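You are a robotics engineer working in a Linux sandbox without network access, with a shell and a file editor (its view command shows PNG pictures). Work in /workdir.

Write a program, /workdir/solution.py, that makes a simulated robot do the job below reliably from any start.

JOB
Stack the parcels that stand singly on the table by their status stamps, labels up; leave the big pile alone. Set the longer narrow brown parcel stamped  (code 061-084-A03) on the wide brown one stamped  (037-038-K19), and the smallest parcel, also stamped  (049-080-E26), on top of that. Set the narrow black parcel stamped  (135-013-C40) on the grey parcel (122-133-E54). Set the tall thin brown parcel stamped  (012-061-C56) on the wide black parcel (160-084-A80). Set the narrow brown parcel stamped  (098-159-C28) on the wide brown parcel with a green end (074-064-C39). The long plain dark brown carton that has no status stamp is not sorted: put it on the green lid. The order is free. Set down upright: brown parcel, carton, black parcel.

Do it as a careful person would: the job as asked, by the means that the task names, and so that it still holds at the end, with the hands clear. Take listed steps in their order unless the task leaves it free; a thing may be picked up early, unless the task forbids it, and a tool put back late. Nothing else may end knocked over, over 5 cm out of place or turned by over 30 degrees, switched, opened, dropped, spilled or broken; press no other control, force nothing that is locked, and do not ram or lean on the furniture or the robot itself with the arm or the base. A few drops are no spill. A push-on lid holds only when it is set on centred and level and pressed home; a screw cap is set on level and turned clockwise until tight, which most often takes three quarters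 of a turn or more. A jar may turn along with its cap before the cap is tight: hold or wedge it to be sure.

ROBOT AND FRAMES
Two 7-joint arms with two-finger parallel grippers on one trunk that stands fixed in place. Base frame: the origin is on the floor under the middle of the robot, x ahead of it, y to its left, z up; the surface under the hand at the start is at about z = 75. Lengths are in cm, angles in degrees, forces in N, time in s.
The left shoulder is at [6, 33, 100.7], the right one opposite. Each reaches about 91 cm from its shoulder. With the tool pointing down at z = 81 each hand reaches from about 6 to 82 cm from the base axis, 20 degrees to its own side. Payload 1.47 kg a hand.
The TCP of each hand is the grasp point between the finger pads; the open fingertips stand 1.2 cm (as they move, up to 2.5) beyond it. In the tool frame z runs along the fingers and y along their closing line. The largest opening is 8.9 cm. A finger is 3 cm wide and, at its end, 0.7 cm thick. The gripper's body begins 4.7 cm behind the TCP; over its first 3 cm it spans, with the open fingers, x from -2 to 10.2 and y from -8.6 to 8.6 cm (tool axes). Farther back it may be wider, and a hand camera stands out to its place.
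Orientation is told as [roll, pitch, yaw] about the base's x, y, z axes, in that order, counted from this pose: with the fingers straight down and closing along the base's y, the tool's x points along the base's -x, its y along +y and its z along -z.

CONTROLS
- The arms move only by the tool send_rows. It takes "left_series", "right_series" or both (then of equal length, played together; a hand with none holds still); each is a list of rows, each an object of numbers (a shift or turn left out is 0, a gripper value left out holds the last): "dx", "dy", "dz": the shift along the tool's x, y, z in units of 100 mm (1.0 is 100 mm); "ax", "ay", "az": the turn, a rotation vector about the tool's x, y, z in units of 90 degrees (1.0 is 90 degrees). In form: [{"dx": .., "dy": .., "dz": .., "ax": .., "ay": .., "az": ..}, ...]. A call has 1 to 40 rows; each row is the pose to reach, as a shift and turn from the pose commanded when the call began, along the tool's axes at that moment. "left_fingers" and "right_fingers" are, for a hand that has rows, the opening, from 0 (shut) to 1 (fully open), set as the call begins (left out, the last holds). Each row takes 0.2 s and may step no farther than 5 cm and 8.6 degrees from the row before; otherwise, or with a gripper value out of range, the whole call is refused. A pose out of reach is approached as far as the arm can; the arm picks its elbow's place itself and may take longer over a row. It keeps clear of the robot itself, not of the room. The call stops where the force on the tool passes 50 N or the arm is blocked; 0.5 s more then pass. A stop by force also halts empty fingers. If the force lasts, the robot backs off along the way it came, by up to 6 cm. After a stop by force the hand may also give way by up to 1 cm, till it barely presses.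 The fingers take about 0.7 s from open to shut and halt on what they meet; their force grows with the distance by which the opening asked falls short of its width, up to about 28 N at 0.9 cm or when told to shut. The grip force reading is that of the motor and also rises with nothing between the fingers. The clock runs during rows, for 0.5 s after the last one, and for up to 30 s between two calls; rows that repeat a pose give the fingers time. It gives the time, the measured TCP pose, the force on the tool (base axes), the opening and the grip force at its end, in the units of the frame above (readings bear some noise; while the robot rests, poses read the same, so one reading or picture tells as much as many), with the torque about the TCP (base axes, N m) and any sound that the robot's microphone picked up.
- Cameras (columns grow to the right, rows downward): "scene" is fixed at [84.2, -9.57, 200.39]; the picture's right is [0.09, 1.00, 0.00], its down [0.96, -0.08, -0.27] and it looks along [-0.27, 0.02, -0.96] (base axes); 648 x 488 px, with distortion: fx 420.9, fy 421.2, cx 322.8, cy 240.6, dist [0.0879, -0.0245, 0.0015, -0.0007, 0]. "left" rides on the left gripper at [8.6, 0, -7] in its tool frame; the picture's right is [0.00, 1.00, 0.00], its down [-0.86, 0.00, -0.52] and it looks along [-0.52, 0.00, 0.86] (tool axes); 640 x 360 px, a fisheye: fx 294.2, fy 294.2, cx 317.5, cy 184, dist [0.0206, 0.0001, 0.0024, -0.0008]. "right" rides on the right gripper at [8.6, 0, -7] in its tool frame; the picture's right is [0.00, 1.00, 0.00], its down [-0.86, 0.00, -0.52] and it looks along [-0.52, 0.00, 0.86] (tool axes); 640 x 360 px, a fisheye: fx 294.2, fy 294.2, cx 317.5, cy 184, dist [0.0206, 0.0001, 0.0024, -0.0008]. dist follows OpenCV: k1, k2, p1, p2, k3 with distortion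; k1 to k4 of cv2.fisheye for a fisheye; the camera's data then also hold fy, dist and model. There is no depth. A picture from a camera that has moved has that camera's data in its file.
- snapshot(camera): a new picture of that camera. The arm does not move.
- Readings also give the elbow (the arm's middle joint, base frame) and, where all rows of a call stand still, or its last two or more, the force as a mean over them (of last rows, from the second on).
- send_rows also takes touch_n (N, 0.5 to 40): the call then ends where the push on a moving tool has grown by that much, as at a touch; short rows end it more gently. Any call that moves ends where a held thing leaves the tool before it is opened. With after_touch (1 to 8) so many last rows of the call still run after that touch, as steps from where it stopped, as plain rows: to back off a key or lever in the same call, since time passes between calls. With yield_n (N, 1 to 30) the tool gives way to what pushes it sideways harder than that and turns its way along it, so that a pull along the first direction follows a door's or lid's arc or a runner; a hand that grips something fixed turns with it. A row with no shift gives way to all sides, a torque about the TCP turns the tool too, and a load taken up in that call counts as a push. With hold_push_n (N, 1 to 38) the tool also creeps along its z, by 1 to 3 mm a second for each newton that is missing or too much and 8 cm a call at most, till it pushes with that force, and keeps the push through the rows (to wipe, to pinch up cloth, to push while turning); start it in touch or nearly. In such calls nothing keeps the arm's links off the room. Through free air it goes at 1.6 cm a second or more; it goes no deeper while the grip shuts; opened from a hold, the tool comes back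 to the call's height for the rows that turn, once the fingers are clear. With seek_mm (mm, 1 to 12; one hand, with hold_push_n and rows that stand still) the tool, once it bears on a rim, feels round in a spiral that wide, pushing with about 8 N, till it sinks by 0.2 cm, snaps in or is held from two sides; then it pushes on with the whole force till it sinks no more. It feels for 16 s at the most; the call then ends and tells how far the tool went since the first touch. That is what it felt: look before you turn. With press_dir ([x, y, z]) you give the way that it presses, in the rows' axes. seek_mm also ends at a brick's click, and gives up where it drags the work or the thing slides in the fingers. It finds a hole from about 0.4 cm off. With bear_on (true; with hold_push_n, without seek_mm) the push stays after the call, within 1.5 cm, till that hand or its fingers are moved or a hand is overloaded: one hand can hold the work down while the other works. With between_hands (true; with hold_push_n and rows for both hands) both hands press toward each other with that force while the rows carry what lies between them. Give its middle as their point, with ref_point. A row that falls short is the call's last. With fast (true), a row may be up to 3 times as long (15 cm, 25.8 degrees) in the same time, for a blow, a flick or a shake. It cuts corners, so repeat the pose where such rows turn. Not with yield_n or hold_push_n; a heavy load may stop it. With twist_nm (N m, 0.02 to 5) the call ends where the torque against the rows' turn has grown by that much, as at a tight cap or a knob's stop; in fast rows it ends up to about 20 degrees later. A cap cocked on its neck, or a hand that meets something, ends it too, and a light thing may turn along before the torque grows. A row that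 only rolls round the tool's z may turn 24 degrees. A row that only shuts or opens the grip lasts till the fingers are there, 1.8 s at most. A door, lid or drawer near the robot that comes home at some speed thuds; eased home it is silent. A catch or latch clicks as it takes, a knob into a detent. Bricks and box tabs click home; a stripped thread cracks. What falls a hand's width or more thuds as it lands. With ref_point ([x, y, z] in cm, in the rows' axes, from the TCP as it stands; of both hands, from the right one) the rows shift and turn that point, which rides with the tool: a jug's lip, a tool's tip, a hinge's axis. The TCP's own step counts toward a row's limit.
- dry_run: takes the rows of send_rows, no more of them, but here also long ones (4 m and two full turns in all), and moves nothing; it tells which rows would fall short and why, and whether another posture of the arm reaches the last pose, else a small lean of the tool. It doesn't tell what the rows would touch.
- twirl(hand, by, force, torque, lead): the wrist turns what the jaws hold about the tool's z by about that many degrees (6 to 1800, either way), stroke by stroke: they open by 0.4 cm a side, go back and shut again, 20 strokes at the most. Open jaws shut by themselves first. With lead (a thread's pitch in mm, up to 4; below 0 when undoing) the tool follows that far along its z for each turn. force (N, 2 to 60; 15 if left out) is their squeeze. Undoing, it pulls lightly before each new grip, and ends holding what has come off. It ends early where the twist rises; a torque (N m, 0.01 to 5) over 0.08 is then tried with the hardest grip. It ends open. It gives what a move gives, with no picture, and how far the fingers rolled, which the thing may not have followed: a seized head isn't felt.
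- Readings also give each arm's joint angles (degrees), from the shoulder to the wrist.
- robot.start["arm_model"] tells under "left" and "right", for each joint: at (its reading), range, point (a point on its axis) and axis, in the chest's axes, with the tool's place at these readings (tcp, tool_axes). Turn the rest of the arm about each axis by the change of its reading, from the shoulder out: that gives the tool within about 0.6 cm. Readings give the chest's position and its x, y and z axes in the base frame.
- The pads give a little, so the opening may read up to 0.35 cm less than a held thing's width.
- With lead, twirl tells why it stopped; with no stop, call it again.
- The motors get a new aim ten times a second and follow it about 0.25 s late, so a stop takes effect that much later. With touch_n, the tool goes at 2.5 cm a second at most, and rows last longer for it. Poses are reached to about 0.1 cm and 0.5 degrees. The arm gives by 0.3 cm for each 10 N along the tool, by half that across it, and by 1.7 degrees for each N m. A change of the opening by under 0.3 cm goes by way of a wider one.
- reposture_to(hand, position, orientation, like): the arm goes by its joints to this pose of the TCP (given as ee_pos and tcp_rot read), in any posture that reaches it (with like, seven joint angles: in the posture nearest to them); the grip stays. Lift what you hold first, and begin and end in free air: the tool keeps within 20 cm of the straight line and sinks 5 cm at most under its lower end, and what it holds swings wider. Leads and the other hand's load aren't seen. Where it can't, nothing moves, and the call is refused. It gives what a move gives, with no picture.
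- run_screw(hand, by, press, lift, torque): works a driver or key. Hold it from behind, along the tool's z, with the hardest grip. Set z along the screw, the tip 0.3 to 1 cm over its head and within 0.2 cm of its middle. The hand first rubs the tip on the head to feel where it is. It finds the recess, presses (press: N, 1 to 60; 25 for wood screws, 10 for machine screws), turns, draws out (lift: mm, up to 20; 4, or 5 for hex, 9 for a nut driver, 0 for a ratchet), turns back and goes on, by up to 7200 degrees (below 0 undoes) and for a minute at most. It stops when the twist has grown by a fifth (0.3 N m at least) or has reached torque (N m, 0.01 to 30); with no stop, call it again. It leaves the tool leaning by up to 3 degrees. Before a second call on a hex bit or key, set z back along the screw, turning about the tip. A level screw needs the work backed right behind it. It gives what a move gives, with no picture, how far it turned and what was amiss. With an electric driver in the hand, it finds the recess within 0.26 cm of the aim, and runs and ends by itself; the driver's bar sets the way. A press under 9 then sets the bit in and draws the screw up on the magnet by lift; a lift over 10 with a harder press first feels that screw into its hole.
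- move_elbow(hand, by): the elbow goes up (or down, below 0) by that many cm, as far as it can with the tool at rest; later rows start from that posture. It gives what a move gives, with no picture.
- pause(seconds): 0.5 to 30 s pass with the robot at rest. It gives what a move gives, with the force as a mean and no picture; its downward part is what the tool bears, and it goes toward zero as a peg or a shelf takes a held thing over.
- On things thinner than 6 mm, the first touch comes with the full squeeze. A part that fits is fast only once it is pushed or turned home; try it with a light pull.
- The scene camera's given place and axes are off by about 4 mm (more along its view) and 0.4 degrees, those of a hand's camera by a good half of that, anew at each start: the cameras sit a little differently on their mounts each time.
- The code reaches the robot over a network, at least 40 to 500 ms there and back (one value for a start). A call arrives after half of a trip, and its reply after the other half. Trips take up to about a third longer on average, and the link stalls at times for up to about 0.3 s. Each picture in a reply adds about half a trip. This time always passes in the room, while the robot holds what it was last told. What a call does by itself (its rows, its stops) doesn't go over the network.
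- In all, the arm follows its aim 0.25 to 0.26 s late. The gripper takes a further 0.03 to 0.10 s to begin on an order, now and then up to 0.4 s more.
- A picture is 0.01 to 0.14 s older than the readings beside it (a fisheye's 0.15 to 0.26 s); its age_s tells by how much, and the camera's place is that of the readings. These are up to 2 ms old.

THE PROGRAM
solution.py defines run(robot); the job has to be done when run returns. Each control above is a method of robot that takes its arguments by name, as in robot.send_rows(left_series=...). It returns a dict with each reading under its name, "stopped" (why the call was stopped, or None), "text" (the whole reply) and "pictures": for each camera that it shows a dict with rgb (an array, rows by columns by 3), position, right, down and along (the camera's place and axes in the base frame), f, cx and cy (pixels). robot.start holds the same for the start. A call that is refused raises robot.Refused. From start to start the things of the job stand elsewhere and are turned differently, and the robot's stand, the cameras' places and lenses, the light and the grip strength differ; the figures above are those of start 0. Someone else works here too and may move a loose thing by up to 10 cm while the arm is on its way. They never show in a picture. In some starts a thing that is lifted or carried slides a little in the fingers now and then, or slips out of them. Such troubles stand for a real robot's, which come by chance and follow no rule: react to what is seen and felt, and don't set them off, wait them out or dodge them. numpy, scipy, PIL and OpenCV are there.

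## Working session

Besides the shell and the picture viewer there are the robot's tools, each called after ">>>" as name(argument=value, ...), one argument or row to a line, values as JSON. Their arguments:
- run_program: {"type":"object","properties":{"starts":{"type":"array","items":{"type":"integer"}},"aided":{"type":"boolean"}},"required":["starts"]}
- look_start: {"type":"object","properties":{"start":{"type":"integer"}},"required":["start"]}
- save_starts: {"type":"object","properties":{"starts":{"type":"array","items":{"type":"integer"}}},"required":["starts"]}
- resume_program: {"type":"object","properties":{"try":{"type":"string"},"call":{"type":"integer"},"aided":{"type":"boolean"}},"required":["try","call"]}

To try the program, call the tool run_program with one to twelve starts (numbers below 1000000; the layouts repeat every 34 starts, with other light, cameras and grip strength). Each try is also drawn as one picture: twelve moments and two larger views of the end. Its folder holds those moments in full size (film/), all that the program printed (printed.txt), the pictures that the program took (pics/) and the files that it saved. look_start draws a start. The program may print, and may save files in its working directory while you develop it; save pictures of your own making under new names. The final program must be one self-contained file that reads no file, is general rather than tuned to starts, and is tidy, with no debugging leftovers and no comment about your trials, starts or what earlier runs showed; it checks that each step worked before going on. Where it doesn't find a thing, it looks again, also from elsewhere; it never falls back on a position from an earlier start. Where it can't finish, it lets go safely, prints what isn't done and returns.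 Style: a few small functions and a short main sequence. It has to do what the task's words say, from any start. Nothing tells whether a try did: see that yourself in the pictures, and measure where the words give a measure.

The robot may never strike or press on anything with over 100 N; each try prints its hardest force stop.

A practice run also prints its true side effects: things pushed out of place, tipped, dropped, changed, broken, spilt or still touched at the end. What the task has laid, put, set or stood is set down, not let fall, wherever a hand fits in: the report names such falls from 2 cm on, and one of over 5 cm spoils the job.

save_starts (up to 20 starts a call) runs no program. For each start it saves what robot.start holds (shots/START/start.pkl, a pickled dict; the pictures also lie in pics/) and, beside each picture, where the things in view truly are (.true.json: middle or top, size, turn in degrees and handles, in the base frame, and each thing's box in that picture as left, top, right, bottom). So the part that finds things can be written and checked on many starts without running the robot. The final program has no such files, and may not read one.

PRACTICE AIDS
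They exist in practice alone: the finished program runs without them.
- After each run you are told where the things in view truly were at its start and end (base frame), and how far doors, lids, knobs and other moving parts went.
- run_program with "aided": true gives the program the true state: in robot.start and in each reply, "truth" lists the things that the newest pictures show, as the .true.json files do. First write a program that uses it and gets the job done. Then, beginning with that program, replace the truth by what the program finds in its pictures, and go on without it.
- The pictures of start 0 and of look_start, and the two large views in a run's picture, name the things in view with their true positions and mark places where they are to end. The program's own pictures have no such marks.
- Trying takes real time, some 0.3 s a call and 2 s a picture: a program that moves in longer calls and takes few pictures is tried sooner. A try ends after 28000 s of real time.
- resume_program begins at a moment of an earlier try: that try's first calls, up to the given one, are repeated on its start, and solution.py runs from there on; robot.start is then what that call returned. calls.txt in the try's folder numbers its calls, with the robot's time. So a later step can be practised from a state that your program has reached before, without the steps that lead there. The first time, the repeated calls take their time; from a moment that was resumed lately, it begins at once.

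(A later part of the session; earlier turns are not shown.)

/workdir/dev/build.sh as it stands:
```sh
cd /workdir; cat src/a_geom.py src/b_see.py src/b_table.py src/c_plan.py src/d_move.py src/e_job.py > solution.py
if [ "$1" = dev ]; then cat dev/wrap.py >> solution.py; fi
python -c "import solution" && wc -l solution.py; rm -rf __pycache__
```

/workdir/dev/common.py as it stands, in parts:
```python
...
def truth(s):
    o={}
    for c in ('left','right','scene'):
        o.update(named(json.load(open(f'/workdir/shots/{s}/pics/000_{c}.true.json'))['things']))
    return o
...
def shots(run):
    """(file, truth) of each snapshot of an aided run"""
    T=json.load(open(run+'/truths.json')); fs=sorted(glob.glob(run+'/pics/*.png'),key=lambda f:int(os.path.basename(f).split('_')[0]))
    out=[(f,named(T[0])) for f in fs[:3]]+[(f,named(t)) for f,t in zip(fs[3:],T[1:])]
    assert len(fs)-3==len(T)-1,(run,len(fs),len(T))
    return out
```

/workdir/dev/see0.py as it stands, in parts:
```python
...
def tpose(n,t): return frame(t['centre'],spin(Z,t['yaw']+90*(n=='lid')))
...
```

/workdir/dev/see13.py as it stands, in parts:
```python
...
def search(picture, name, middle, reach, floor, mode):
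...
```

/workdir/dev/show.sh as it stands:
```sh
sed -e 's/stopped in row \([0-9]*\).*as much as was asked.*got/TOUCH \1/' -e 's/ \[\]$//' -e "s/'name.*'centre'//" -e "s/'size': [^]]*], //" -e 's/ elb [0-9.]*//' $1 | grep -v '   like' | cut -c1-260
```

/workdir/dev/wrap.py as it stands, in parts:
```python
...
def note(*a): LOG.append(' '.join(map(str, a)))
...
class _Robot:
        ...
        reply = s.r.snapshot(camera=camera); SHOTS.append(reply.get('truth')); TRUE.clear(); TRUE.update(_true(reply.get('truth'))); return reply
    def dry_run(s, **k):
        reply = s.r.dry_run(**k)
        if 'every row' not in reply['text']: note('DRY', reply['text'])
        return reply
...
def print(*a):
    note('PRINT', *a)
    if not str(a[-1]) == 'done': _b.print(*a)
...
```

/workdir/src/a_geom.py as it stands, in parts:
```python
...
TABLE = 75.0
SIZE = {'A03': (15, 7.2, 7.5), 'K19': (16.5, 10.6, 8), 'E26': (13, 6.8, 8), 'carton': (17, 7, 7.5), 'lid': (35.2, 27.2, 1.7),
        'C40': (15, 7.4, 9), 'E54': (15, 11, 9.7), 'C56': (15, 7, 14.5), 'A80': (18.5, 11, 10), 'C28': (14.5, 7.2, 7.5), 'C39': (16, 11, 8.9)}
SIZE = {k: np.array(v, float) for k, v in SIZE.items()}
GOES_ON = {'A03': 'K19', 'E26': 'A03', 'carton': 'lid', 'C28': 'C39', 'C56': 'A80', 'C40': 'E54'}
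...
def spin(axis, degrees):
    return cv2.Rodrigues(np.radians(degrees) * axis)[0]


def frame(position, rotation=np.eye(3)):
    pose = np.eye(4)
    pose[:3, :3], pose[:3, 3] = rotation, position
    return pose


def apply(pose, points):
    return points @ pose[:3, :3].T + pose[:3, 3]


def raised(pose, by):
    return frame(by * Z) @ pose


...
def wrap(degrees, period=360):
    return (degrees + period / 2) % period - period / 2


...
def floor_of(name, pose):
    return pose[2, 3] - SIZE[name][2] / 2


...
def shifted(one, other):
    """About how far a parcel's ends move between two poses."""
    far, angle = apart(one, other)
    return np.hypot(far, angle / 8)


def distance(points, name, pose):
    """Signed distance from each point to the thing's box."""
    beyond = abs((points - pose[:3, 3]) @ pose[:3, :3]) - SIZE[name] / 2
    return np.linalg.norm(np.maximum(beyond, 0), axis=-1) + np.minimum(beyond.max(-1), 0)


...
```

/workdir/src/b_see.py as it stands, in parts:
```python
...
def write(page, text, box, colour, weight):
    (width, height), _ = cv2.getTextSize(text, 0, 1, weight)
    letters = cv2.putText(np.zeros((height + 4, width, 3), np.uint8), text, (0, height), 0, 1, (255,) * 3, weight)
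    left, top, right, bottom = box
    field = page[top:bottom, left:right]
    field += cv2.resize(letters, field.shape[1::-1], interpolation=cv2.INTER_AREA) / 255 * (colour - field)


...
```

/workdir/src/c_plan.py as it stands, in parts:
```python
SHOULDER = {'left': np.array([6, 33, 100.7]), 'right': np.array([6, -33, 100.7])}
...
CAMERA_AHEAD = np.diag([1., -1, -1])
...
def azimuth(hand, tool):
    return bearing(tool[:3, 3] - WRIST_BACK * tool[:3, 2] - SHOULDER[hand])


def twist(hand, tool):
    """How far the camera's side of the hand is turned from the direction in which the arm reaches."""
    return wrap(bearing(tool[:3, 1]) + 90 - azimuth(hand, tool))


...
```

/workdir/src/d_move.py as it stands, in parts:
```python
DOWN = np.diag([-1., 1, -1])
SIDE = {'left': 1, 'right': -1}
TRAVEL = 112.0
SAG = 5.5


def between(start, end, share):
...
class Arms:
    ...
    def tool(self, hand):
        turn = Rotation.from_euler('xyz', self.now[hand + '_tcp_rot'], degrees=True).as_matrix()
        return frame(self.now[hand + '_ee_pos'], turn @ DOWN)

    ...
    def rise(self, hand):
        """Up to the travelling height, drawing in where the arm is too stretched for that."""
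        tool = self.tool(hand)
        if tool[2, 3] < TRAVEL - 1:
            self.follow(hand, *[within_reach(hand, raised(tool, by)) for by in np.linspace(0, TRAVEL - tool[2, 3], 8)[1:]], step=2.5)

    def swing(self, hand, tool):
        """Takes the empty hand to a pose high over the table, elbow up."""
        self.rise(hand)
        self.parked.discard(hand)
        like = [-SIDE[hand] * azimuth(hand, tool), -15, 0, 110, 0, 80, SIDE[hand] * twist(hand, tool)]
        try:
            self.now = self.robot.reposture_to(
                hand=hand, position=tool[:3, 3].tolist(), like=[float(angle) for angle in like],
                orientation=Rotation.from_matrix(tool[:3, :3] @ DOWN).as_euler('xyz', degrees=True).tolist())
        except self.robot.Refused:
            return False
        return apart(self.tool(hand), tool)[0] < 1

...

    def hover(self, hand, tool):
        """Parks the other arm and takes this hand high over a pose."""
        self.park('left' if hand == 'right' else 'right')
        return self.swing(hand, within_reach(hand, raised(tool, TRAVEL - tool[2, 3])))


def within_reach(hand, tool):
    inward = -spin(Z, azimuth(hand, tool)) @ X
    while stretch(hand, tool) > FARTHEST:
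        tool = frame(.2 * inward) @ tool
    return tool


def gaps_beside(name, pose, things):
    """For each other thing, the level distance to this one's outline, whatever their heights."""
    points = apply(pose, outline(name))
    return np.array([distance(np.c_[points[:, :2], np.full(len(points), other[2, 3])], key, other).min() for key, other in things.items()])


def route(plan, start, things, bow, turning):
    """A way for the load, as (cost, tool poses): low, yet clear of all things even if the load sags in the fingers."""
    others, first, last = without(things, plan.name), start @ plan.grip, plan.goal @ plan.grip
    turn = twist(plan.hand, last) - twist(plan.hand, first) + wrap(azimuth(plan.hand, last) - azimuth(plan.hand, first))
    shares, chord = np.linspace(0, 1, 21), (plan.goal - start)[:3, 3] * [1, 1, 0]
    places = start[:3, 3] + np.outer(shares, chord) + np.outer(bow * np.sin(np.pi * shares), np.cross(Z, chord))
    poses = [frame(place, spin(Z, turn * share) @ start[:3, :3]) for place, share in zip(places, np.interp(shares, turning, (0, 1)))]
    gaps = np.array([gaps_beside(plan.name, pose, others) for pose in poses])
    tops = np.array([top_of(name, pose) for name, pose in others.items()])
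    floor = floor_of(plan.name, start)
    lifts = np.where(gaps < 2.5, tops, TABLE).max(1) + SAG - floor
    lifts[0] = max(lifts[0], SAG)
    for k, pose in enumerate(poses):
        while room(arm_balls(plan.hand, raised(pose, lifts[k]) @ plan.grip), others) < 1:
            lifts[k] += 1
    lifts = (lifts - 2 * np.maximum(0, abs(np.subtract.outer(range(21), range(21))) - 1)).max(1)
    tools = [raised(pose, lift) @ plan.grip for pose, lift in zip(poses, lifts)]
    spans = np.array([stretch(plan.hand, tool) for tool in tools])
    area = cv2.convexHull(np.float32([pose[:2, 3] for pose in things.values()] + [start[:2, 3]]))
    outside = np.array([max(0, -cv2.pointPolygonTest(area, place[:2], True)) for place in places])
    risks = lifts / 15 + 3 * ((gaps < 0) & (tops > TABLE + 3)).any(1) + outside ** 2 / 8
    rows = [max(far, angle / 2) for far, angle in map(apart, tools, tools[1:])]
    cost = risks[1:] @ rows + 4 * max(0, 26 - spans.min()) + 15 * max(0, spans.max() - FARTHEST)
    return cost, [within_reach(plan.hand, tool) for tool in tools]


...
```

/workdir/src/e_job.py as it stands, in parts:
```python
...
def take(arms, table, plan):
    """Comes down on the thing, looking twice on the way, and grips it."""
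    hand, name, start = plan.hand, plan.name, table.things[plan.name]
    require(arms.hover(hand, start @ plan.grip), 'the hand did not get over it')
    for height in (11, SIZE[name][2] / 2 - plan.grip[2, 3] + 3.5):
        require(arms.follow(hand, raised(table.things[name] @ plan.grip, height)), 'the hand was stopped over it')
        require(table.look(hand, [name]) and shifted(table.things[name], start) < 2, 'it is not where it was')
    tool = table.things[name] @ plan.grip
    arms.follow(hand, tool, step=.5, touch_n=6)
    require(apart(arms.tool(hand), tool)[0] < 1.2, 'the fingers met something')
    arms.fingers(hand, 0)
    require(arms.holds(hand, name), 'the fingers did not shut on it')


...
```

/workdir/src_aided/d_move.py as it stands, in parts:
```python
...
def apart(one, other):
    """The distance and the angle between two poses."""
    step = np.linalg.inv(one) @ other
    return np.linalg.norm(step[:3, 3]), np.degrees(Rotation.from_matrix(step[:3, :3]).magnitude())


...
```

```bash
cd /workdir; python - <<'EOF'
import glob,re,collections
c=collections.Counter(); mv=[]
for f in sorted(glob.glob('runs/0[01][019]_*/log.txt')):
    if not re.search(r'runs/(009|01)',f): continue
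    L=open(f).read().split('PLAN ')[1:]
    for blk in L:
        name,base=blk.split()[:2]
        if base=='None': c['staging']+=1; continue
        after=blk.split('fingers',1)
        if len(after)<2: continue
        seg=after[1].split('fingers')[0]
        looks=[l for l in seg.split('\n') if 'look scene' in l]
        if len(looks)==2:
            c[tuple(base+':--' not in l for l in looks)]+=1
print(c)
EOF
grep -h "PLAN" runs/01[01]*/log.txt | awk '{print $2, ($3=="None"?"stage":"")}' | sort | uniq -c;  grep -h "PLAN" runs/01[01]*/log.txt | awk '$6>7' | cut -c1-120; grep -h "MOVED" runs/00[78]*/log.txt | head -2; grep -h CHANGED runs/00[78]*/log.txt | cut -c1-60 | head -40
```

```text
Counter({(True, True): 118, 'staging': 16})
     23 A03 
      4 A03 stage
     18 C28 
     19 C40 
     18 C56 
     18 E26 
      4 E26 stage
     22 carton 
      3 carton stage
PLAN carton None right cost 8.3 lean -22 [0. 0. 1.] from [ 27.3 -37.9  78.8] to [ 55.  -35.   78.8]
PLAN E26 None right cost 7.1 lean 0 [0.  0.  0.6] from [36.9 25.7 79. ] to [60. -5. 79.]
PLAN A03 K19 right cost 8.6 lean 40 [1.5 0.  2.4] from [ 61.2 -10.7  78.8] to [84.2  1.5 86.8]
PLAN A03 None left cost 7.3 lean 0 [0.  0.  0.4] from [50.  -9.6 78.8] to [ 55.  -10.   78.8]
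PLAN carton lid right cost 8.0 lean 46 [-1.5  0.   2.4] from [ 35.1 -47.3  78.8] to [ 92.6 -45.8  80.4]
PLAN A03 K19 right cost 9.2 lean 24 [-1.5  0.   2.4] from [ 48.  -13.1  78.8] to [75.9  2.1 86.8]
PLAN A03 None right cost 9.8 lean 0 [1.5 0.  2.4] from [65.1 -3.1 78.8] to [ 50.  -25.   78.8]
PLAN E26 None right cost 9.5 lean 0 [-1.5  0.   0.6] from [36.8 24.7 79. ] to [ 45. -25.  79.]
PLAN E26 None right cost 9.2 lean 0 [0.  0.  0.6] from [29.9 26.1 79. ] to [ 45. -25.  79.]
PLAN carton None right cost 8.2 lean 0 [0.  0.  0.4] from [ 40.  -37.   78.8] to [ 45.  -35.   78.8]
PLAN carton None right cost 8.3 lean -11 [-1.5  0.   2.4] from [ 43.1 -45.7  78.8] to [ 50.  -15.   78.8]
PLAN A03 None right cost 9.0 lean 0 [1.5 0.  2.4] from [ 56.9 -25.7  78.8] to [ 70.  -25.   78.8]
PLAN carton lid right cost 11.0 lean 40 [-3.  0.  2.] from [ 35.8 -56.1  78.8] to [ 91.4 -55.7  80.4]
PLAN A03 K19 left cost 8.5 lean 33 [-1.5  0.   2.4] from [53.8 -2.  78.8] to [81.8  7.9 86.8]
PLAN A03 K19 left cost 10.0 lean 24 [-1.5  0.   2.4] from [53.5 -1.8 78.8] to [80.8  8.2 86.8]
PLAN A03 None left cost 12.5 lean 12 [-3.   0.   2.4] from [53.5 -1.8 78.8] to [70.  -5.  78.8]
  CHANGED A03 [ 55.1 -19.8  78.7] 51 {'name': 'parcel', 'cen
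  CHANGED A03 [ 54.3 -27.9  78.7] 52 {'name': 'parcel', 'cen
  CHANGED E26 [26.5 15.3 79. ] -169 {'name': 'parcel', 'cent
  CHANGED carton [ 50.1 -15.1  78.7] -150 {'name': 'small ca
  CHANGED A03 [ 54.2 -20.2  78.7] 82 {'name': 'parcel', 'cen
  CHANGED A03 [ 53.4 -18.   78.7] 0 {'name': 'parcel', 'cent
  CHANGED A03 [ 59.  -15.9  78.7] 0 {'name': 'parcel', 'cent
  CHANGED A03 [ 70.  -25.   78.7] 0 {'name': 'parcel', 'cent
```

```bash
cd /workdir; python - <<'EOF'
s=open('src/d_move.py').read()
s=s.replace('''    lifts = np.where(gaps < 2.5, tops, TABLE).max(1) + SAG - floor
    lifts[0] = max(lifts[0], SAG)
''','''    leeway = max(SAG, depth(plan) + FINGERTIPS)
    lifts = np.where(gaps < 2.5, tops, TABLE).max(1) + leeway - floor
    lifts[0] = max(lifts[0], leeway)
''')
s=s.replace("SAG = 5.5\n","SAG = 5.5\nFINGERTIPS = 3.6\n")
s=s.replace('''def gaps_beside''','''def depth(plan):
    """How far below the thing's top the grip is."""
    return SIZE[plan.name][2] / 2 - plan.grip[2, 3]


def gaps_beside''')
a=s.index('    def swing'); b=s.index('    def hover')
s=s[:a]+'''    def reposture(self, hand, tool):
        like = [-SIDE[hand] * azimuth(hand, tool), -15, 0, 110, 0, 80, SIDE[hand] * twist(hand, tool)]
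        self.parked.discard(hand)
        try:
            self.now = self.robot.reposture_to(
                hand=hand, position=tool[:3, 3].tolist(), like=[float(angle) for angle in like],
                orientation=Rotation.from_matrix(tool[:3, :3] @ DOWN).as_euler('xyz', degrees=True).tolist())
        except self.robot.Refused:
            return False
        return apart(self.tool(hand), tool)[0] < 1

    def swing(self, hand, tool):
        """Takes the empty hand to a pose high over the table, elbow up; if need be, by way of a folded arm."""
        self.rise(hand)
        halfway = folded(hand, (azimuth(hand, self.tool(hand)) + azimuth(hand, tool)) / 2)
        return self.reposture(hand, tool) or self.reposture(hand, halfway) and self.reposture(hand, tool)

    def park(self, hand):
        """Out of the way of the other arm and of the scene camera's view."""
        if hand not in self.parked and self.swing(hand, folded(hand, SIDE[hand] * 65)):
            self.parked.add(hand)
        return hand in self.parked

'''+s[b:]
s=s.replace('''        self.park('left' if hand == 'right' else 'right')
        return self.swing(hand, within_reach(hand, raised(tool, TRAVEL - tool[2, 3])))''','''        other = 'left' if hand == 'right' else 'right'
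        return self.park(other) and self.swing(hand, within_reach(hand, raised(tool, TRAVEL - tool[2, 3])))''')
s=s.replace('''def within_reach''','''def folded(hand, heading):
    return frame(SHOULDER[hand] + spin(Z, heading) @ [27, 0, 15], spin(Z, heading) @ CAMERA_AHEAD)


def within_reach''')
open('src/d_move.py','w').write(s)
s=open('src/e_job.py').read()
s=s.replace("SIZE[name][2] / 2 - plan.grip[2, 3] + 3.5","depth(plan) + FINGERTIPS")
open('src/e_job.py','w').write(s)
s=open('dev/wrap.py').read()
s=s.replace('''    def dry_run(s''','''    def reposture_to(s, **k):
        try: return s.r.reposture_to(**k)
        except s.r.Refused as e: note('REFUSED FAIL', e, np.round(k['position']), np.round(k['like'])); raise
    def dry_run(s''')
open('dev/wrap.py','w').write(s)
EOF
cat dev/plantest.py | head -60
cat > dev/gaps.py <<'EOF'
from see0 import *
exec(open('src/c_plan.py').read()+open('src/d_move.py').read())
def ring(name):
    L,W,H=SIZE[name]/2
    return np.array([(x,y,0) for x in np.linspace(-L,L,25) for y in(-W,W)]+[(x,y,0) for y in np.linspace(-W,W,15) for x in(-L,L)])
def gap(name,pose,things):
    P=apply(pose,ring(name))
    return min((distance(np.c_[P[:,:2],np.full(len(P),q[2,3])],k,q).min(),k) for k,q in things.items() if k!=name and q[2,3]<84)
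if __name__=='__main__':
    G=[]
    for s in range(20):
        T={n:tpose(n,t) for n,t in truth(s).items()}; G.append(min(gap(n,T[n],T)[0] for n in GOES_ON))
    print(np.round(sorted(G),1))
    for r in sorted(glob.glob('runs/009*')+glob.glob('runs/01*')):
        S=[(f,t) for f,t in shots(r)[3:] if 'scene' in f]; cur={}
        for f,t in S:
            for n in t:
                p=tpose(n,t[n])
                if n in cur and abs(t[n]['foot_top_z'][0]-75)<.3 and abs(floor_of(n,cur[n])-75)<.3 and shifted(p,cur[n])>2:
                    a,b=apart(cur[n],p); g=gap(n,p,cur)
                    if a<11: print(r[5:],n,'%.1f cm %.0f deg gap %.1f %s'%(a,b,*g))
                cur[n]=p
EOF
python dev/gaps.py
```

```text
import sys,time; sys.path.insert(0,'/workdir/dev')
import common
exec(open('src/a_geom.py').read()+open('src/c_plan.py').read())
def world(s):
    return {n:upright(n,*t['centre'][:2],t['yaw']+(90 if n=='lid' else 0)) for n,t in common.truth(s).items()}
def desc(n,p,w):
    lean=np.degrees(np.arcsin(p.grip[2,0])); o={k:v for k,v in w.items() if k!=n}
    b=w[GOES_ON[n]]
    return '%s %s c%.1f %s lean%.0f back%.1f d%.1f tw%.0f>%.0f room%.1f/%.1f st%.0f/%.1f off%.1f ask%.0f'%(n,p.base,p.cost,p.hand[0],lean,-p.grip[0,3]*np.sign(p.grip[0,0]),SIZE[n][2]/2-p.grip[2,3],twist(p.hand,w[n]@p.grip),twist(p.hand,p.goal@p.grip),room(arm_balls(p.hand,w[n]@p.grip),o),room(arm_balls(p.hand,p.goal@p.grip),o),stretch(p.hand,w[n]@p.grip),stretch(p.hand,p.goal@p.grip),np.linalg.norm((p.goal-b)[:2,3]),wrap(bearing(p.goal[:3,0])-bearing(b[:3,0]),180))
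if __name__=='__main__':
  for s in range(20):
    w=world(s); t=time.time(); print('--',s)
    for n in GOES_ON:
      for k in range(3):
        P=plans(n,w)
        if not P: print('   ',n,'NONE'); b=GOES_ON[n]; w[n]=upright(n,*w[b][:2,3],0,top_of(b,w[b])); break
        p=P[0]
        if p.cost>5 or k: print('   ',desc(n,p,w))
        w[n]=p.goal
        if p.base: break
  print(time.time()-t)
[1.6 1.7 1.8 2.1 2.2 2.3 2.4 2.6 2.6 2.6 2.8 2.8 3.1 3.2 3.2 3.2 3.6 3.8
 3.9 4. ]
009_start46 E26 8.5 cm 15 deg gap 7.7 A80
009_start46 C56 8.7 cm 0 deg gap 4.8 A80
009_start46 C40 5.2 cm 1 deg gap 10.8 E54
009_start47 carton 5.1 cm 0 deg gap 2.7 E54
010_start46 A03 6.0 cm 0 deg gap 3.1 C40
010_start50 carton 6.7 cm 1 deg gap 1.6 E54
011_start53 A03 8.1 cm 0 deg gap 5.8 A80
011_start72 carton 3.9 cm 2 deg gap 11.1 E54
011_start72 C40 9.3 cm 0 deg gap 7.7 E54
011_start73 E26 7.0 cm 0 deg gap 4.4 C28
011_start74 carton 7.2 cm 0 deg gap 6.6 A80
```

```bash
cd /workdir && ls && ls src dev runs && wc -l src/* && cat dev/build.sh dev/brief.sh
```

```text
dev
pics
runs
shots
solution.py
src
src_aided
start0
dev:
a.png
avg.pkl
avg.py
b.png
bias.py
brief.sh
build.sh
col.py
common.py
draw.py
gaps.py
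kin.py
m0.png
m9.png
mont.py
near.pkl
near.py
near2.py
near3.py
near4.py
near5.py
near6.py
near7.py
plantest.py
routetest.py
see0.py
see1.py
see10.py
see11.py
see12.py
see13.py
see2.py
see3.py
see4.py
see5.py
see6.py
see7.py
see8.py
see9.py
show.sh
tab1.py
v1.py
wrap.py

runs:
002_start0
003_start0
004_start0
004_start11
004_start4
005_start4
006_start0
007_start1
007_start11
007_start13
007_start2
007_start3
007_start5
007_start6
007_start9
008_start34
008_start35
008_start36
008_start37
008_start38
008_start39
008_start40
008_start41
008_start42
008_start43
008_start44
008_start45
009_start46
009_start47
010_start46
010_start48
010_start49
010_start50
010_start51
010_start52
011_start53
011_start68
011_start69
011_start70
011_start71
011_start72
011_start73
011_start74
011_start75
011_start76
011_start77
011_start78

src:
a_geom.py
b_see.py
b_table.py
c_plan.py
d_move.py
e_job.py
   86 src/a_geom.py
  270 src/b_see.py
   90 src/b_table.py
  143 src/c_plan.py
  153 src/d_move.py
   99 src/e_job.py
  841 total
cd /workdir; cat src/a_geom.py src/b_see.py src/b_table.py src/c_plan.py src/d_move.py src/e_job.py > solution.py
if [ "$1" = dev ]; then cat dev/wrap.py >> solution.py; fi
python -c "import solution" && wc -l solution.py; rm -rf __pycache__
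# noteworthy lines of a run's log
for d in "$@"; do echo "== $d"; bash /workdir/dev/show.sh $d/log.txt | sed -e 's/ F \[[^]]*\]//' -e 's/ q \[[^]]*\]//' -e 's/the commanded pose is now the measured one//' | grep -E 'PRINT.*: [^d]|ERR|MOVED|TILT|DRY|FAIL|stopped|heard|Trace|Error' | sed -E 's/ [A-Za-z0-9]+:[0-9]+(\/[0-9.]+)?( |$)/ /g; s/ [A-Za-z0-9]+:[0-9]+(\/[0-9.]+)?( |$)/ /g' | cut -c1-200; done
```

```bash
cd /workdir && cat src/a_geom* src/b_see* src/b_table*
```

```text
import functools
import itertools
from collections import namedtuple

import cv2
import numpy as np
from scipy.optimize import minimize
from scipy.spatial.transform import Rotation

TABLE = 75.0
SIZE = {'A03': (15, 7.2, 7.5), 'K19': (16.5, 10.6, 8), 'E26': (13, 6.8, 8), 'carton': (17, 7, 7.5), 'lid': (35.2, 27.2, 1.7),
        'C40': (15, 7.4, 9), 'E54': (15, 11, 9.7), 'C56': (15, 7, 14.5), 'A80': (18.5, 11, 10), 'C28': (14.5, 7.2, 7.5), 'C39': (16, 11, 8.9)}
SIZE = {k: np.array(v, float) for k, v in SIZE.items()}
GOES_ON = {'A03': 'K19', 'E26': 'A03', 'carton': 'lid', 'C28': 'C39', 'C56': 'A80', 'C40': 'E54'}
X, Y, Z = np.eye(3)
ENDS = np.eye(4), np.diag([-1., -1, 1, 1])


def spin(axis, degrees):
    return cv2.Rodrigues(np.radians(degrees) * axis)[0]


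def frame(position, rotation=np.eye(3)):
    pose = np.eye(4)
    pose[:3, :3], pose[:3, 3] = rotation, position
    return pose


def apply(pose, points):
    return points @ pose[:3, :3].T + pose[:3, 3]


def raised(pose, by):
    return frame(by * Z) @ pose


def bearing(vector):
    return np.degrees(np.arctan2(vector[1], vector[0]))


def wrap(degrees, period=360):
    return (degrees + period / 2) % period - period / 2


def upright(name, x, y, yaw, floor=TABLE):
    return frame([x, y, floor + SIZE[name][2] / 2], spin(Z, yaw))


def top_of(name, pose):
    return pose[2, 3] + SIZE[name][2] / 2


def floor_of(name, pose):
    return pose[2, 3] - SIZE[name][2] / 2


def apart(one, other):
    """The distance and the angle between two poses."""
    step = np.linalg.inv(one) @ other
    return np.linalg.norm(step[:3, 3]), np.degrees(np.arccos(np.clip((np.trace(step) - 2) / 2, -1, 1)))


def shifted(one, other):
    """About how far a parcel's ends move between two poses."""
    far, angle = apart(one, other)
    return np.hypot(far, angle / 8)


def distance(points, name, pose):
    """Signed distance from each point to the thing's box."""
    beyond = abs((points - pose[:3, 3]) @ pose[:3, :3]) - SIZE[name] / 2
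    return np.linalg.norm(np.maximum(beyond, 0), axis=-1) + np.minimum(beyond.max(-1), 0)


def rests_on(name, pose, base, base_pose, share):
    """Whether a thing stands on the base, with its middle within that share of the base's top."""
    offset = (pose - base_pose)[:3, 3] @ base_pose[:3, :2]
    return abs(floor_of(name, pose) - top_of(base, base_pose)) < .5 and all(abs(offset) < share * SIZE[base][:2] / 2)


def without(things, *names):
    return {name: pose for name, pose in things.items() if name not in names}


def cheapest(options):
    return sorted((option for option in options if option[0] < np.inf), key=lambda option: option[0])


WHITE, INK, BLUE, RED = (235, 235, 235), (40, 40, 40), (168, 170, 205), (215, 130, 135)
OLIVE, BROWN, TAN, BLACK, GREY = (107, 93, 56), (120, 102, 70), (145, 125, 90), (33, 30, 30), (163, 158, 145)
# Each parcel's top: code, colour, whether the label has a black tag, the stamp's number of signs,
# the label's (x, y, angle, length, width) and the stamp's (x, y, angle).
TOPS = {'A03': ('061-084-A03', OLIVE, True, 2, (1.93, -.05, 182.2, 9.69, 6.09), (-1.37, -.19, 176)),
        'K19': ('037-038-K19', TAN, True, 2, (-1.13, .29, 188.9, 11.28, 7.67), (-5.16, -.18, 156)),
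        'E26': ('049-080-E26', BROWN, False, 2, (.88, -.02, 2.3, 8.99, 5.66), (3.6, -.19, -10)),
        'C40': ('135-013-C40', BLACK, True, 3, (-.13, -.02, 1.5, 9.89, 6.22), (4.38, .11, 5)),
        'E54': ('122-133-E54', GREY, True, 3, (-.03, .18, 8.7, 11.19, 7.62), (4.53, .72, -15)),
        'C56': ('012-061-C56', BROWN, True, 3, (-1.46, -.06, 2.4, 9.31, 5.82), (2.99, -.05, 14)),
        'A80': ('160-084-A80', BLACK, False, 3, (1.4, .06, 10.2, 11.27, 7.7), (4.67, .54, 2)),
        'C28': ('098-159-C28', BROWN, False, 3, (.33, .06, -1.6, 9.69, 6.06), (2.66, .42, -12)),
        'C39': ('074-064-C39', TAN, True, 3, (-.96, .34, 172.1, 11.18, 7.57), (-4.63, -2.68, 162))}
DOTS = 20


def write(page, text, box, colour, weight):
    (width, height), _ = cv2.getTextSize(text, 0, 1, weight)
    letters = cv2.putText(np.zeros((height + 4, width, 3), np.uint8), text, (0, height), 0, 1, (255,) * 3, weight)
    left, top, right, bottom = box
    field = page[top:bottom, left:right]
    field += cv2.resize(letters, field.shape[1::-1], interpolation=cv2.INTER_AREA) / 255 * (colour - field)


def draw_label(code, tagged):
    page = np.full((200, 124, 3), WHITE, np.float32)
    page[22:44, 12:112] = page[111:139, 90:117] = 138
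    page[47:53, 40:85] = 180
    page[82:102, 28:116] = page[146:162, 8:100] = 212
    cv2.circle(page, (14, 89), 6, INK, -1)
    if tagged:
        page[111:139, 8:58] = INK
        write(page, code[:3], (13, 116, 53, 136), WHITE, 5)
    else:
        page[:12, :54] = 145, 175, 220
    write(page, 'STANDARD', (5, 3, 46, 11), INK, 3)
    write(page, '0.20 kg', (84, 3, 120, 11), INK, 3)
    write(page, code, (13, 58, 111, 74), INK, 4)
    return page


def draw_stamp(signs):
    page = cv2.rectangle(np.full((44, 92, 3), WHITE, np.float32), (3, 3), (88, 40), RED, 2)
    for middle in {2: (29, 63), 3: (22, 46, 70)}[signs]:
        page[9:35, middle - 13 + signs:middle + 13 - signs] = BLUE
    return page


def paste(top, page, x, y, angle, length, width):
    turn = spin(Z, -90 - angle)[:2, :2] * DOTS * [width / page.shape[1], length / page.shape[0]]
    shift = (np.array(top.shape[1::-1]) - 1) / 2 + [DOTS * x, -DOTS * y] - turn @ (np.array(page.shape[1::-1]) - 1) / 2
    cv2.warpAffine(page, np.c_[turn, shift], top.shape[1::-1], top, borderMode=cv2.BORDER_TRANSPARENT)


@functools.cache
def drawing(name):
    """A thing's top from above, DOTS to the cm."""
    shape = (*np.rint(DOTS * SIZE[name][1::-1]).astype(int), 3)
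    if name == 'lid':
        top = np.full(shape, (55, 78, 70), np.float32)
        top[72:-72, 72:-72] = 170, 225, 175
        return top
    code, colour, tagged, signs, label, stamp = TOPS[name]
    top = np.full(shape, colour, np.float32)
    paste(top, draw_label(code, tagged), *label)
    paste(top, draw_stamp(signs), *stamp, 2.15, 4.55)
    return top


def pixels(picture, points):
    x, y, z = ((points - picture['position']) @ picture[axis] for axis in ('right', 'down', 'along'))
    k = picture['dist']
    if picture['model'] == 'fisheye':
        out = np.hypot(x, y) + 1e-9
        angle = np.arctan2(out, z)
        scale = angle * np.polyval([*k[3::-1], 1], angle ** 2) / out
        u, v = x * scale, y * scale
    else:
        x, y = x / z, y / z
        square = x * x + y * y
        scale = np.polyval([k[4], k[1], k[0], 1], square) + 2 * (k[2] * y + k[3] * x)
        u, v = x * scale + k[3] * square, y * scale + k[2] * square
    return np.float32(picture['f'] * u + picture['cx']), np.float32(picture['fy'] * v + picture['cy'])


def grain(picture, point):
    """How many cm one pixel spans at this point."""
    return np.linalg.norm(point - picture['position']) / picture['f']


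def shows(picture, points):
    """Which points lie in the picture and, in a hand's camera, off its dark rim and its fingers."""
    u, v = pixels(picture, points)
    height, width = picture['rgb'].shape[:2]
    inside = (u > 2) & (v > 2) & (u < width - 3) & (v < height - 3)
    if picture['model'] != 'fisheye':
        return inside
    aside, below = abs(u - picture['cx']) / picture['f'], (v - picture['cy']) / picture['f']
    return inside & (np.hypot(aside, below) < 1.05) & ((aside < .33) | (below < .13))


def sample(picture, image, points):
    return cv2.remap(image, *pixels(picture, points), cv2.INTER_LINEAR, borderMode=cv2.BORDER_REPLICATE)


def grid(length, width, height, step):
    """Points of a level rectangle, laid out as a picture from above."""
    xs, ys = ((np.arange(count) - (count - 1) / 2) * step for count in (int(length / step), int(width / step)))
    return np.stack(np.broadcast_arrays(xs, -ys[:, None], height), -1)


def soften(image, sigma):
    return cv2.GaussianBlur(np.float32(image), (0, 0), sigma)


def pattern(name, step, blur):
    """Points on a thing's top and the colours that they should show."""
    length, width, height = SIZE[name]
    points = grid(length - .4, width - .2, height / 2, step)
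    spots = np.float32((points[..., :2] * [1, -1] + [length / 2, width / 2]) * DOTS - .5)
    return points, cv2.remap(soften(drawing(name), blur * DOTS), spots, None, cv2.INTER_LINEAR)


def detail(patch):
    """Fine changes of brightness and, weighted more, of hue."""
    return cv2.transform(patch - soften(patch, 3.5), np.float32([[1, 1, 1], [3, -3, 0], [-1.5, -1.5, 3]]) / 3)


def nudged(pose, change):
    """The pose shifted by x, y and turned about the upright; a turn of 1 is 10 degrees."""
    return frame(pose[:3, 3] + [*change[:2], 0], spin(Z, 10 * change[2]) @ pose[:3, :3])


def relit(seen, wanted, paper, sigma):
    """A patch with the light's colour and the shadows taken out, judged by its white paper."""
    seen = seen * (wanted[paper].mean(0) / (seen[paper].mean(0) + 1))
    return seen * ((soften(wanted[..., 1] * paper, sigma) + 2) / (soften(seen[..., 1] * paper, sigma) + 2))[..., None]


def descend(misfit, tick):
    """The change of x, y and turn that makes the misfit least."""
    change = np.zeros(3)
    for _ in range(8):
        now = misfit(change)
        slopes = [(misfit(change + step) - now) / tick for step in tick * np.eye(3)]
        step = np.linalg.lstsq(np.transpose(slopes), now, rcond=None)[0]
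        change -= step / max(1, np.linalg.norm(step) / .7)
    return change


def fit_top(picture, name, pose):
    """Fits the drawing of a thing's top to the picture; gives (likeness, pose)."""
    span, scale = grain(picture, pose[:3, 3]), 3 if name == 'lid' else 1
    for blur in (.7 * scale, max(.3, .7 * span) * scale):
        points, wanted = pattern(name, 1.2 * blur, np.hypot(blur, .6 * span))
        image, bright = soften(picture['rgb'], blur / span), wanted[..., 1] > 175
        inside = shows(picture, apply(pose, points))
        near = inside & (soften(bright, .5 * scale / blur) > .1)
        if inside[bright].mean() < .6:
            return 0, pose

        def excess(change):
            seen = sample(picture, image, apply(nudged(pose, change), points))
            return relit(seen, wanted, bright & inside, scale / blur) - wanted

        change = descend(lambda change: np.tanh(detail(excess(change))[near] / 30).ravel(), blur / 4)
        error, pose = excess(change), nudged(pose, change)
    marks = np.corrcoef(detail(wanted + error)[near].ravel(), detail(wanted)[near].ravel())[0, 1]
    colours = np.mean(1 / (1 + (error[inside] ** 2).mean(-1) / 30 ** 2))
    return (marks + colours) / 2, pose


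def edges(patch):
    """The direction of each edge in a patch, whatever its strength."""
    slope = np.dstack(np.gradient(np.log(patch[..., 1] + 30)))
    return slope / np.hypot(np.linalg.norm(slope, axis=-1, keepdims=True), .03)


def distinct(ranked, count):
    """The first few poses that differ from those before them."""
    poses = []
    for pose in ranked:
        if len(poses) < count and all(np.linalg.norm((pose - other)[:3, 3]) > 3 or pose[:3, 0] @ other[:3, 0] < .8 for other in poses):
            poses.append(pose)
    return poses


def search_top(picture, name, middle, reach, floor):
    """Upright poses within reach of the middle at which the picture's edges run like those of the thing's top."""
    step = .5
    wanted, count = edges(pattern(name, step, .8 * step)[1]), int(reach / step)
    image = soften(picture['rgb'], .6 * step / grain(picture, [*middle, floor]))
    area = grid(*(np.array(wanted.shape[1::-1]) + 2 * count + .5) * step, SIZE[name][2] / 2, step)
    shifts, peaks = grid(*[(2 * count + 1.5) * step] * 2, 0, step), []
    for yaw in range(0, 360, 10):
        pose = upright(name, *middle, yaw, floor)
        points = apply(pose, area)
        seen = edges(sample(picture, image, points)) * shows(picture, points)[..., None]
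        match = cv2.matchTemplate(seen, wanted, cv2.TM_CCORR) / (wanted ** 2).sum()
        peak = (match > .35) & (match == cv2.dilate(match, np.ones((9, 9)))) & (np.linalg.norm(shifts, axis=-1) < reach)
        peaks += [(-value, pose @ frame(shift)) for value, shift in zip(match[peak], shifts[peak])]
    return distinct([pose for _, pose in cheapest(peaks)], 2 + int(reach / 10))


def tints(picture, blur):
    """How far each pixel's brightness and hue are from the carton's, with the table's wood as the measure."""
    tint = cv2.transform(np.log(soften(picture['rgb'], blur) + 4), np.float32([[1 / 3] * 3, [1, 0, -1], [1, -1, 0]]))
    wood = tint[(tint > [3.5, .55, .08]).all(-1)]
    return np.float32((tint - (np.median(wood, 0) if len(wood) else 0) + [.5, .5, .12]) / [.5, .14, .06])


@functools.cache
def ribs(name):
    """Points along the twelve edges of a thing's box, and the normals of the two faces that meet at each."""
    half = SIZE[name] / 2
    return np.array([(half * (one + other + share * along), one, other)
                     for along, first, second in ((X, Y, Z), (Y, Z, X), (Z, X, Y)) for one in (first, -first) for other in (second, -second)
                     for share in np.linspace(-.7, .7, int(1.2 * half @ along))]).transpose(1, 0, 2)


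def plain(tint):
    return np.exp(-(tint ** 2).sum(-1) / 6)


def cover(name):
    length, width, height = SIZE[name]
    return grid(length, width, height / 2, 1.7).reshape(-1, 3)


def outline_likeness(picture, tint, name, turn, middles, margin):
    """For each middle, how well the box's outline parts carton colour from other colours."""
    points, one, other = ribs(name)
    rays = ((picture['position'] - middles) @ turn)[:, None] - points
    facing, facing_other = (rays * one).sum(-1, keepdims=True), (rays * other).sum(-1, keepdims=True)
    outward = margin * (abs(facing_other) * one + abs(facing) * other) / np.hypot(facing, facing_other)
    inner, outer, top = (middles[:, None] + spots @ turn.T for spots in (points - outward, points + outward, cover(name)[None]))
    rim = (facing * facing_other < 0)[..., 0]
    step = ((sample(picture, tint, inner) - sample(picture, tint, outer)) ** 2).sum(-1)
    parting = np.where(shows(picture, outer), step / (step + 1), .6)
    return plain(sample(picture, tint, top)).mean(1) * (rim * parting).sum(1) / rim.sum(1)


def fit_outline(picture, name, pose):
    span = grain(picture, pose[:3, 3])
    for margin in (.9, max(.25, 1.5 * span)):
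        tint = tints(picture, .7 * margin / span)

        def unlike(change):
            trial = nudged(pose, change)
            return -outline_likeness(picture, tint, name, trial[:3, :3], trial[None, :3, 3], margin)[0]

        best = minimize(unlike, np.zeros(3), method='Nelder-Mead',
                        options=dict(initial_simplex=margin * np.eye(4, 3) - margin / 4, xatol=.02, fatol=1e-3))
        pose = nudged(pose, best.x)
    return -best.fun * (shows(picture, apply(pose, cover(name))).mean() > .65), pose


def search_outline(picture, name, middle, reach, floor):
    """Upright poses within reach of the middle at which the picture shows the carton's colour and outline."""
    centre = upright(name, *middle, 0, floor)[:3, 3]
    tint, shifts = tints(picture, .7 / grain(picture, centre)), grid(2 * reach, 2 * reach, 0, 1)
    tops = centre + shifts + SIZE[name] * Z / 2
    likely = soften(plain(sample(picture, tint, tops)) * shows(picture, tops), 2) > .45
    middles, peaks = centre + shifts[likely & (np.linalg.norm(shifts, axis=-1) < reach)], []
    for yaw in range(0, 180 if len(middles) else 0, 10):
        match = outline_likeness(picture, tint, name, spin(Z, yaw), middles, 1)
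        peaks += [(-match[k], frame(middles[k], spin(Z, yaw))) for k in np.argsort(-match)[:20]]
    return distinct([pose for _, pose in cheapest(peaks)], 2 + int(reach / 20))


CLEAR = .8


def faces(picture, name, pose):
    """Whether the camera looks down steeply enough on the thing's top to tell its place."""
    top = pose[:3, 3] + SIZE[name] * Z / 2
    return shows(picture, top) and (picture['position'] - top)[2] > .35 * np.linalg.norm(picture['position'] - top)


def fit(picture, name, pose):
    return (fit_outline if name == 'carton' else fit_top)(picture, name, pose)


def places(picture, things):
    """Where to search for a lost thing, as (middle, reach, floor): the table in view and the tops that may be covered."""
    far = (TABLE - picture['position'][2]) / picture['along'][2]
    yield (picture['position'] + far * picture['along'])[:2], min(far, 70), TABLE
    for name, pose in things.items():
        if faces(picture, name, pose) and (name == 'lid' or fit(picture, name, pose)[0] < CLEAR):
            yield pose[:2, 3], SIZE[name][0] / 2, top_of(name, pose)


def sightings(picture, name, things):
    """Where the picture shows a thing, as (likeness, pose); a new place has to match better than the last one."""
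    search, enough = (search_outline, .62) if name == 'carton' else (search_top, .75)
    last = things.get(name)
    if last is None:
        found, areas = [], places(picture, things)
    elif faces(picture, name, last):
        found = [fit(picture, name, last)]
        areas = [(last[:2, 3], 13, floor_of(name, last))] if found[0][0] < CLEAR else []
    else:
        return
    for likeness, pose in found + [fit(picture, name, pose) for area in areas for pose in search(picture, name, *area)]:
        if last is not None and name not in TOPS and pose[:3, 0] @ last[:3, 0] < 0:
            pose = pose @ ENDS[1]
        if likeness > enough - .15 * (last is not None and shifted(pose, last) < 3):
            yield likeness, pose


def plausible(name, pose, things):
    """Whether a thing could stand so: on something, and not within another thing."""
    others = without(things, name).items()
    carried = floor_of(name, pose) < TABLE + .5 or any(rests_on(name, pose, *other, 1.15) for other in others)
    return carried and all(distance(pose[:3, 3], *other) > 2.5 for other in others)


class Table:
    """Where the things stand, as far as the pictures have shown."""

    def __init__(self, robot):
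        self.robot, self.things, self.scene_offset = robot, {}, np.zeros(3)

    def stacked(self, name, base, share):
        return {name, base} <= set(self.things) and rests_on(name, self.things[name], base, self.things[base], share)

    def done(self, name):
        return name not in GOES_ON or self.stacked(name, GOES_ON[name], .6) and self.done(GOES_ON[name])

    def uncovered(self):
        return {name for name in self.things if not any(self.stacked(other, name, 1.15) for other in self.things)}

    def lost(self):
        return set(SIZE) - set(self.things)

    def forget(self, *names):
        self.things = without(self.things, *names)

    def look(self, camera, names):
        """Takes a picture and notes where it shows these things, best matches first; gives the names of those seen."""
        picture, seen = dict(self.robot.snapshot(camera=camera)['pictures'][camera]), set()
        picture['position'] = picture['position'] + self.scene_offset * (camera == 'scene')
        for _, name, pose in cheapest((-likeness, name, pose) for name in names for likeness, pose in sightings(picture, name, self.things)):
            if name not in seen and plausible(name, pose, self.things):
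                self.things[name] = pose
                seen.add(name)
        return seen

    def unchanged(self, camera, names):
        before = dict(self.things)
        return all(shifted(self.things[name], before[name]) < 2 for name in self.look(camera, names))

    def align(self, pictures):
        """Learns how far the scene camera is off from what the hands' cameras show."""
        errors = [(pose - self.things[name])[:3, 3] for picture in pictures for name in self.things
                  for _, pose in sightings(picture, name, self.things)]
        if errors:
            self.scene_offset = np.median(errors, 0)
```

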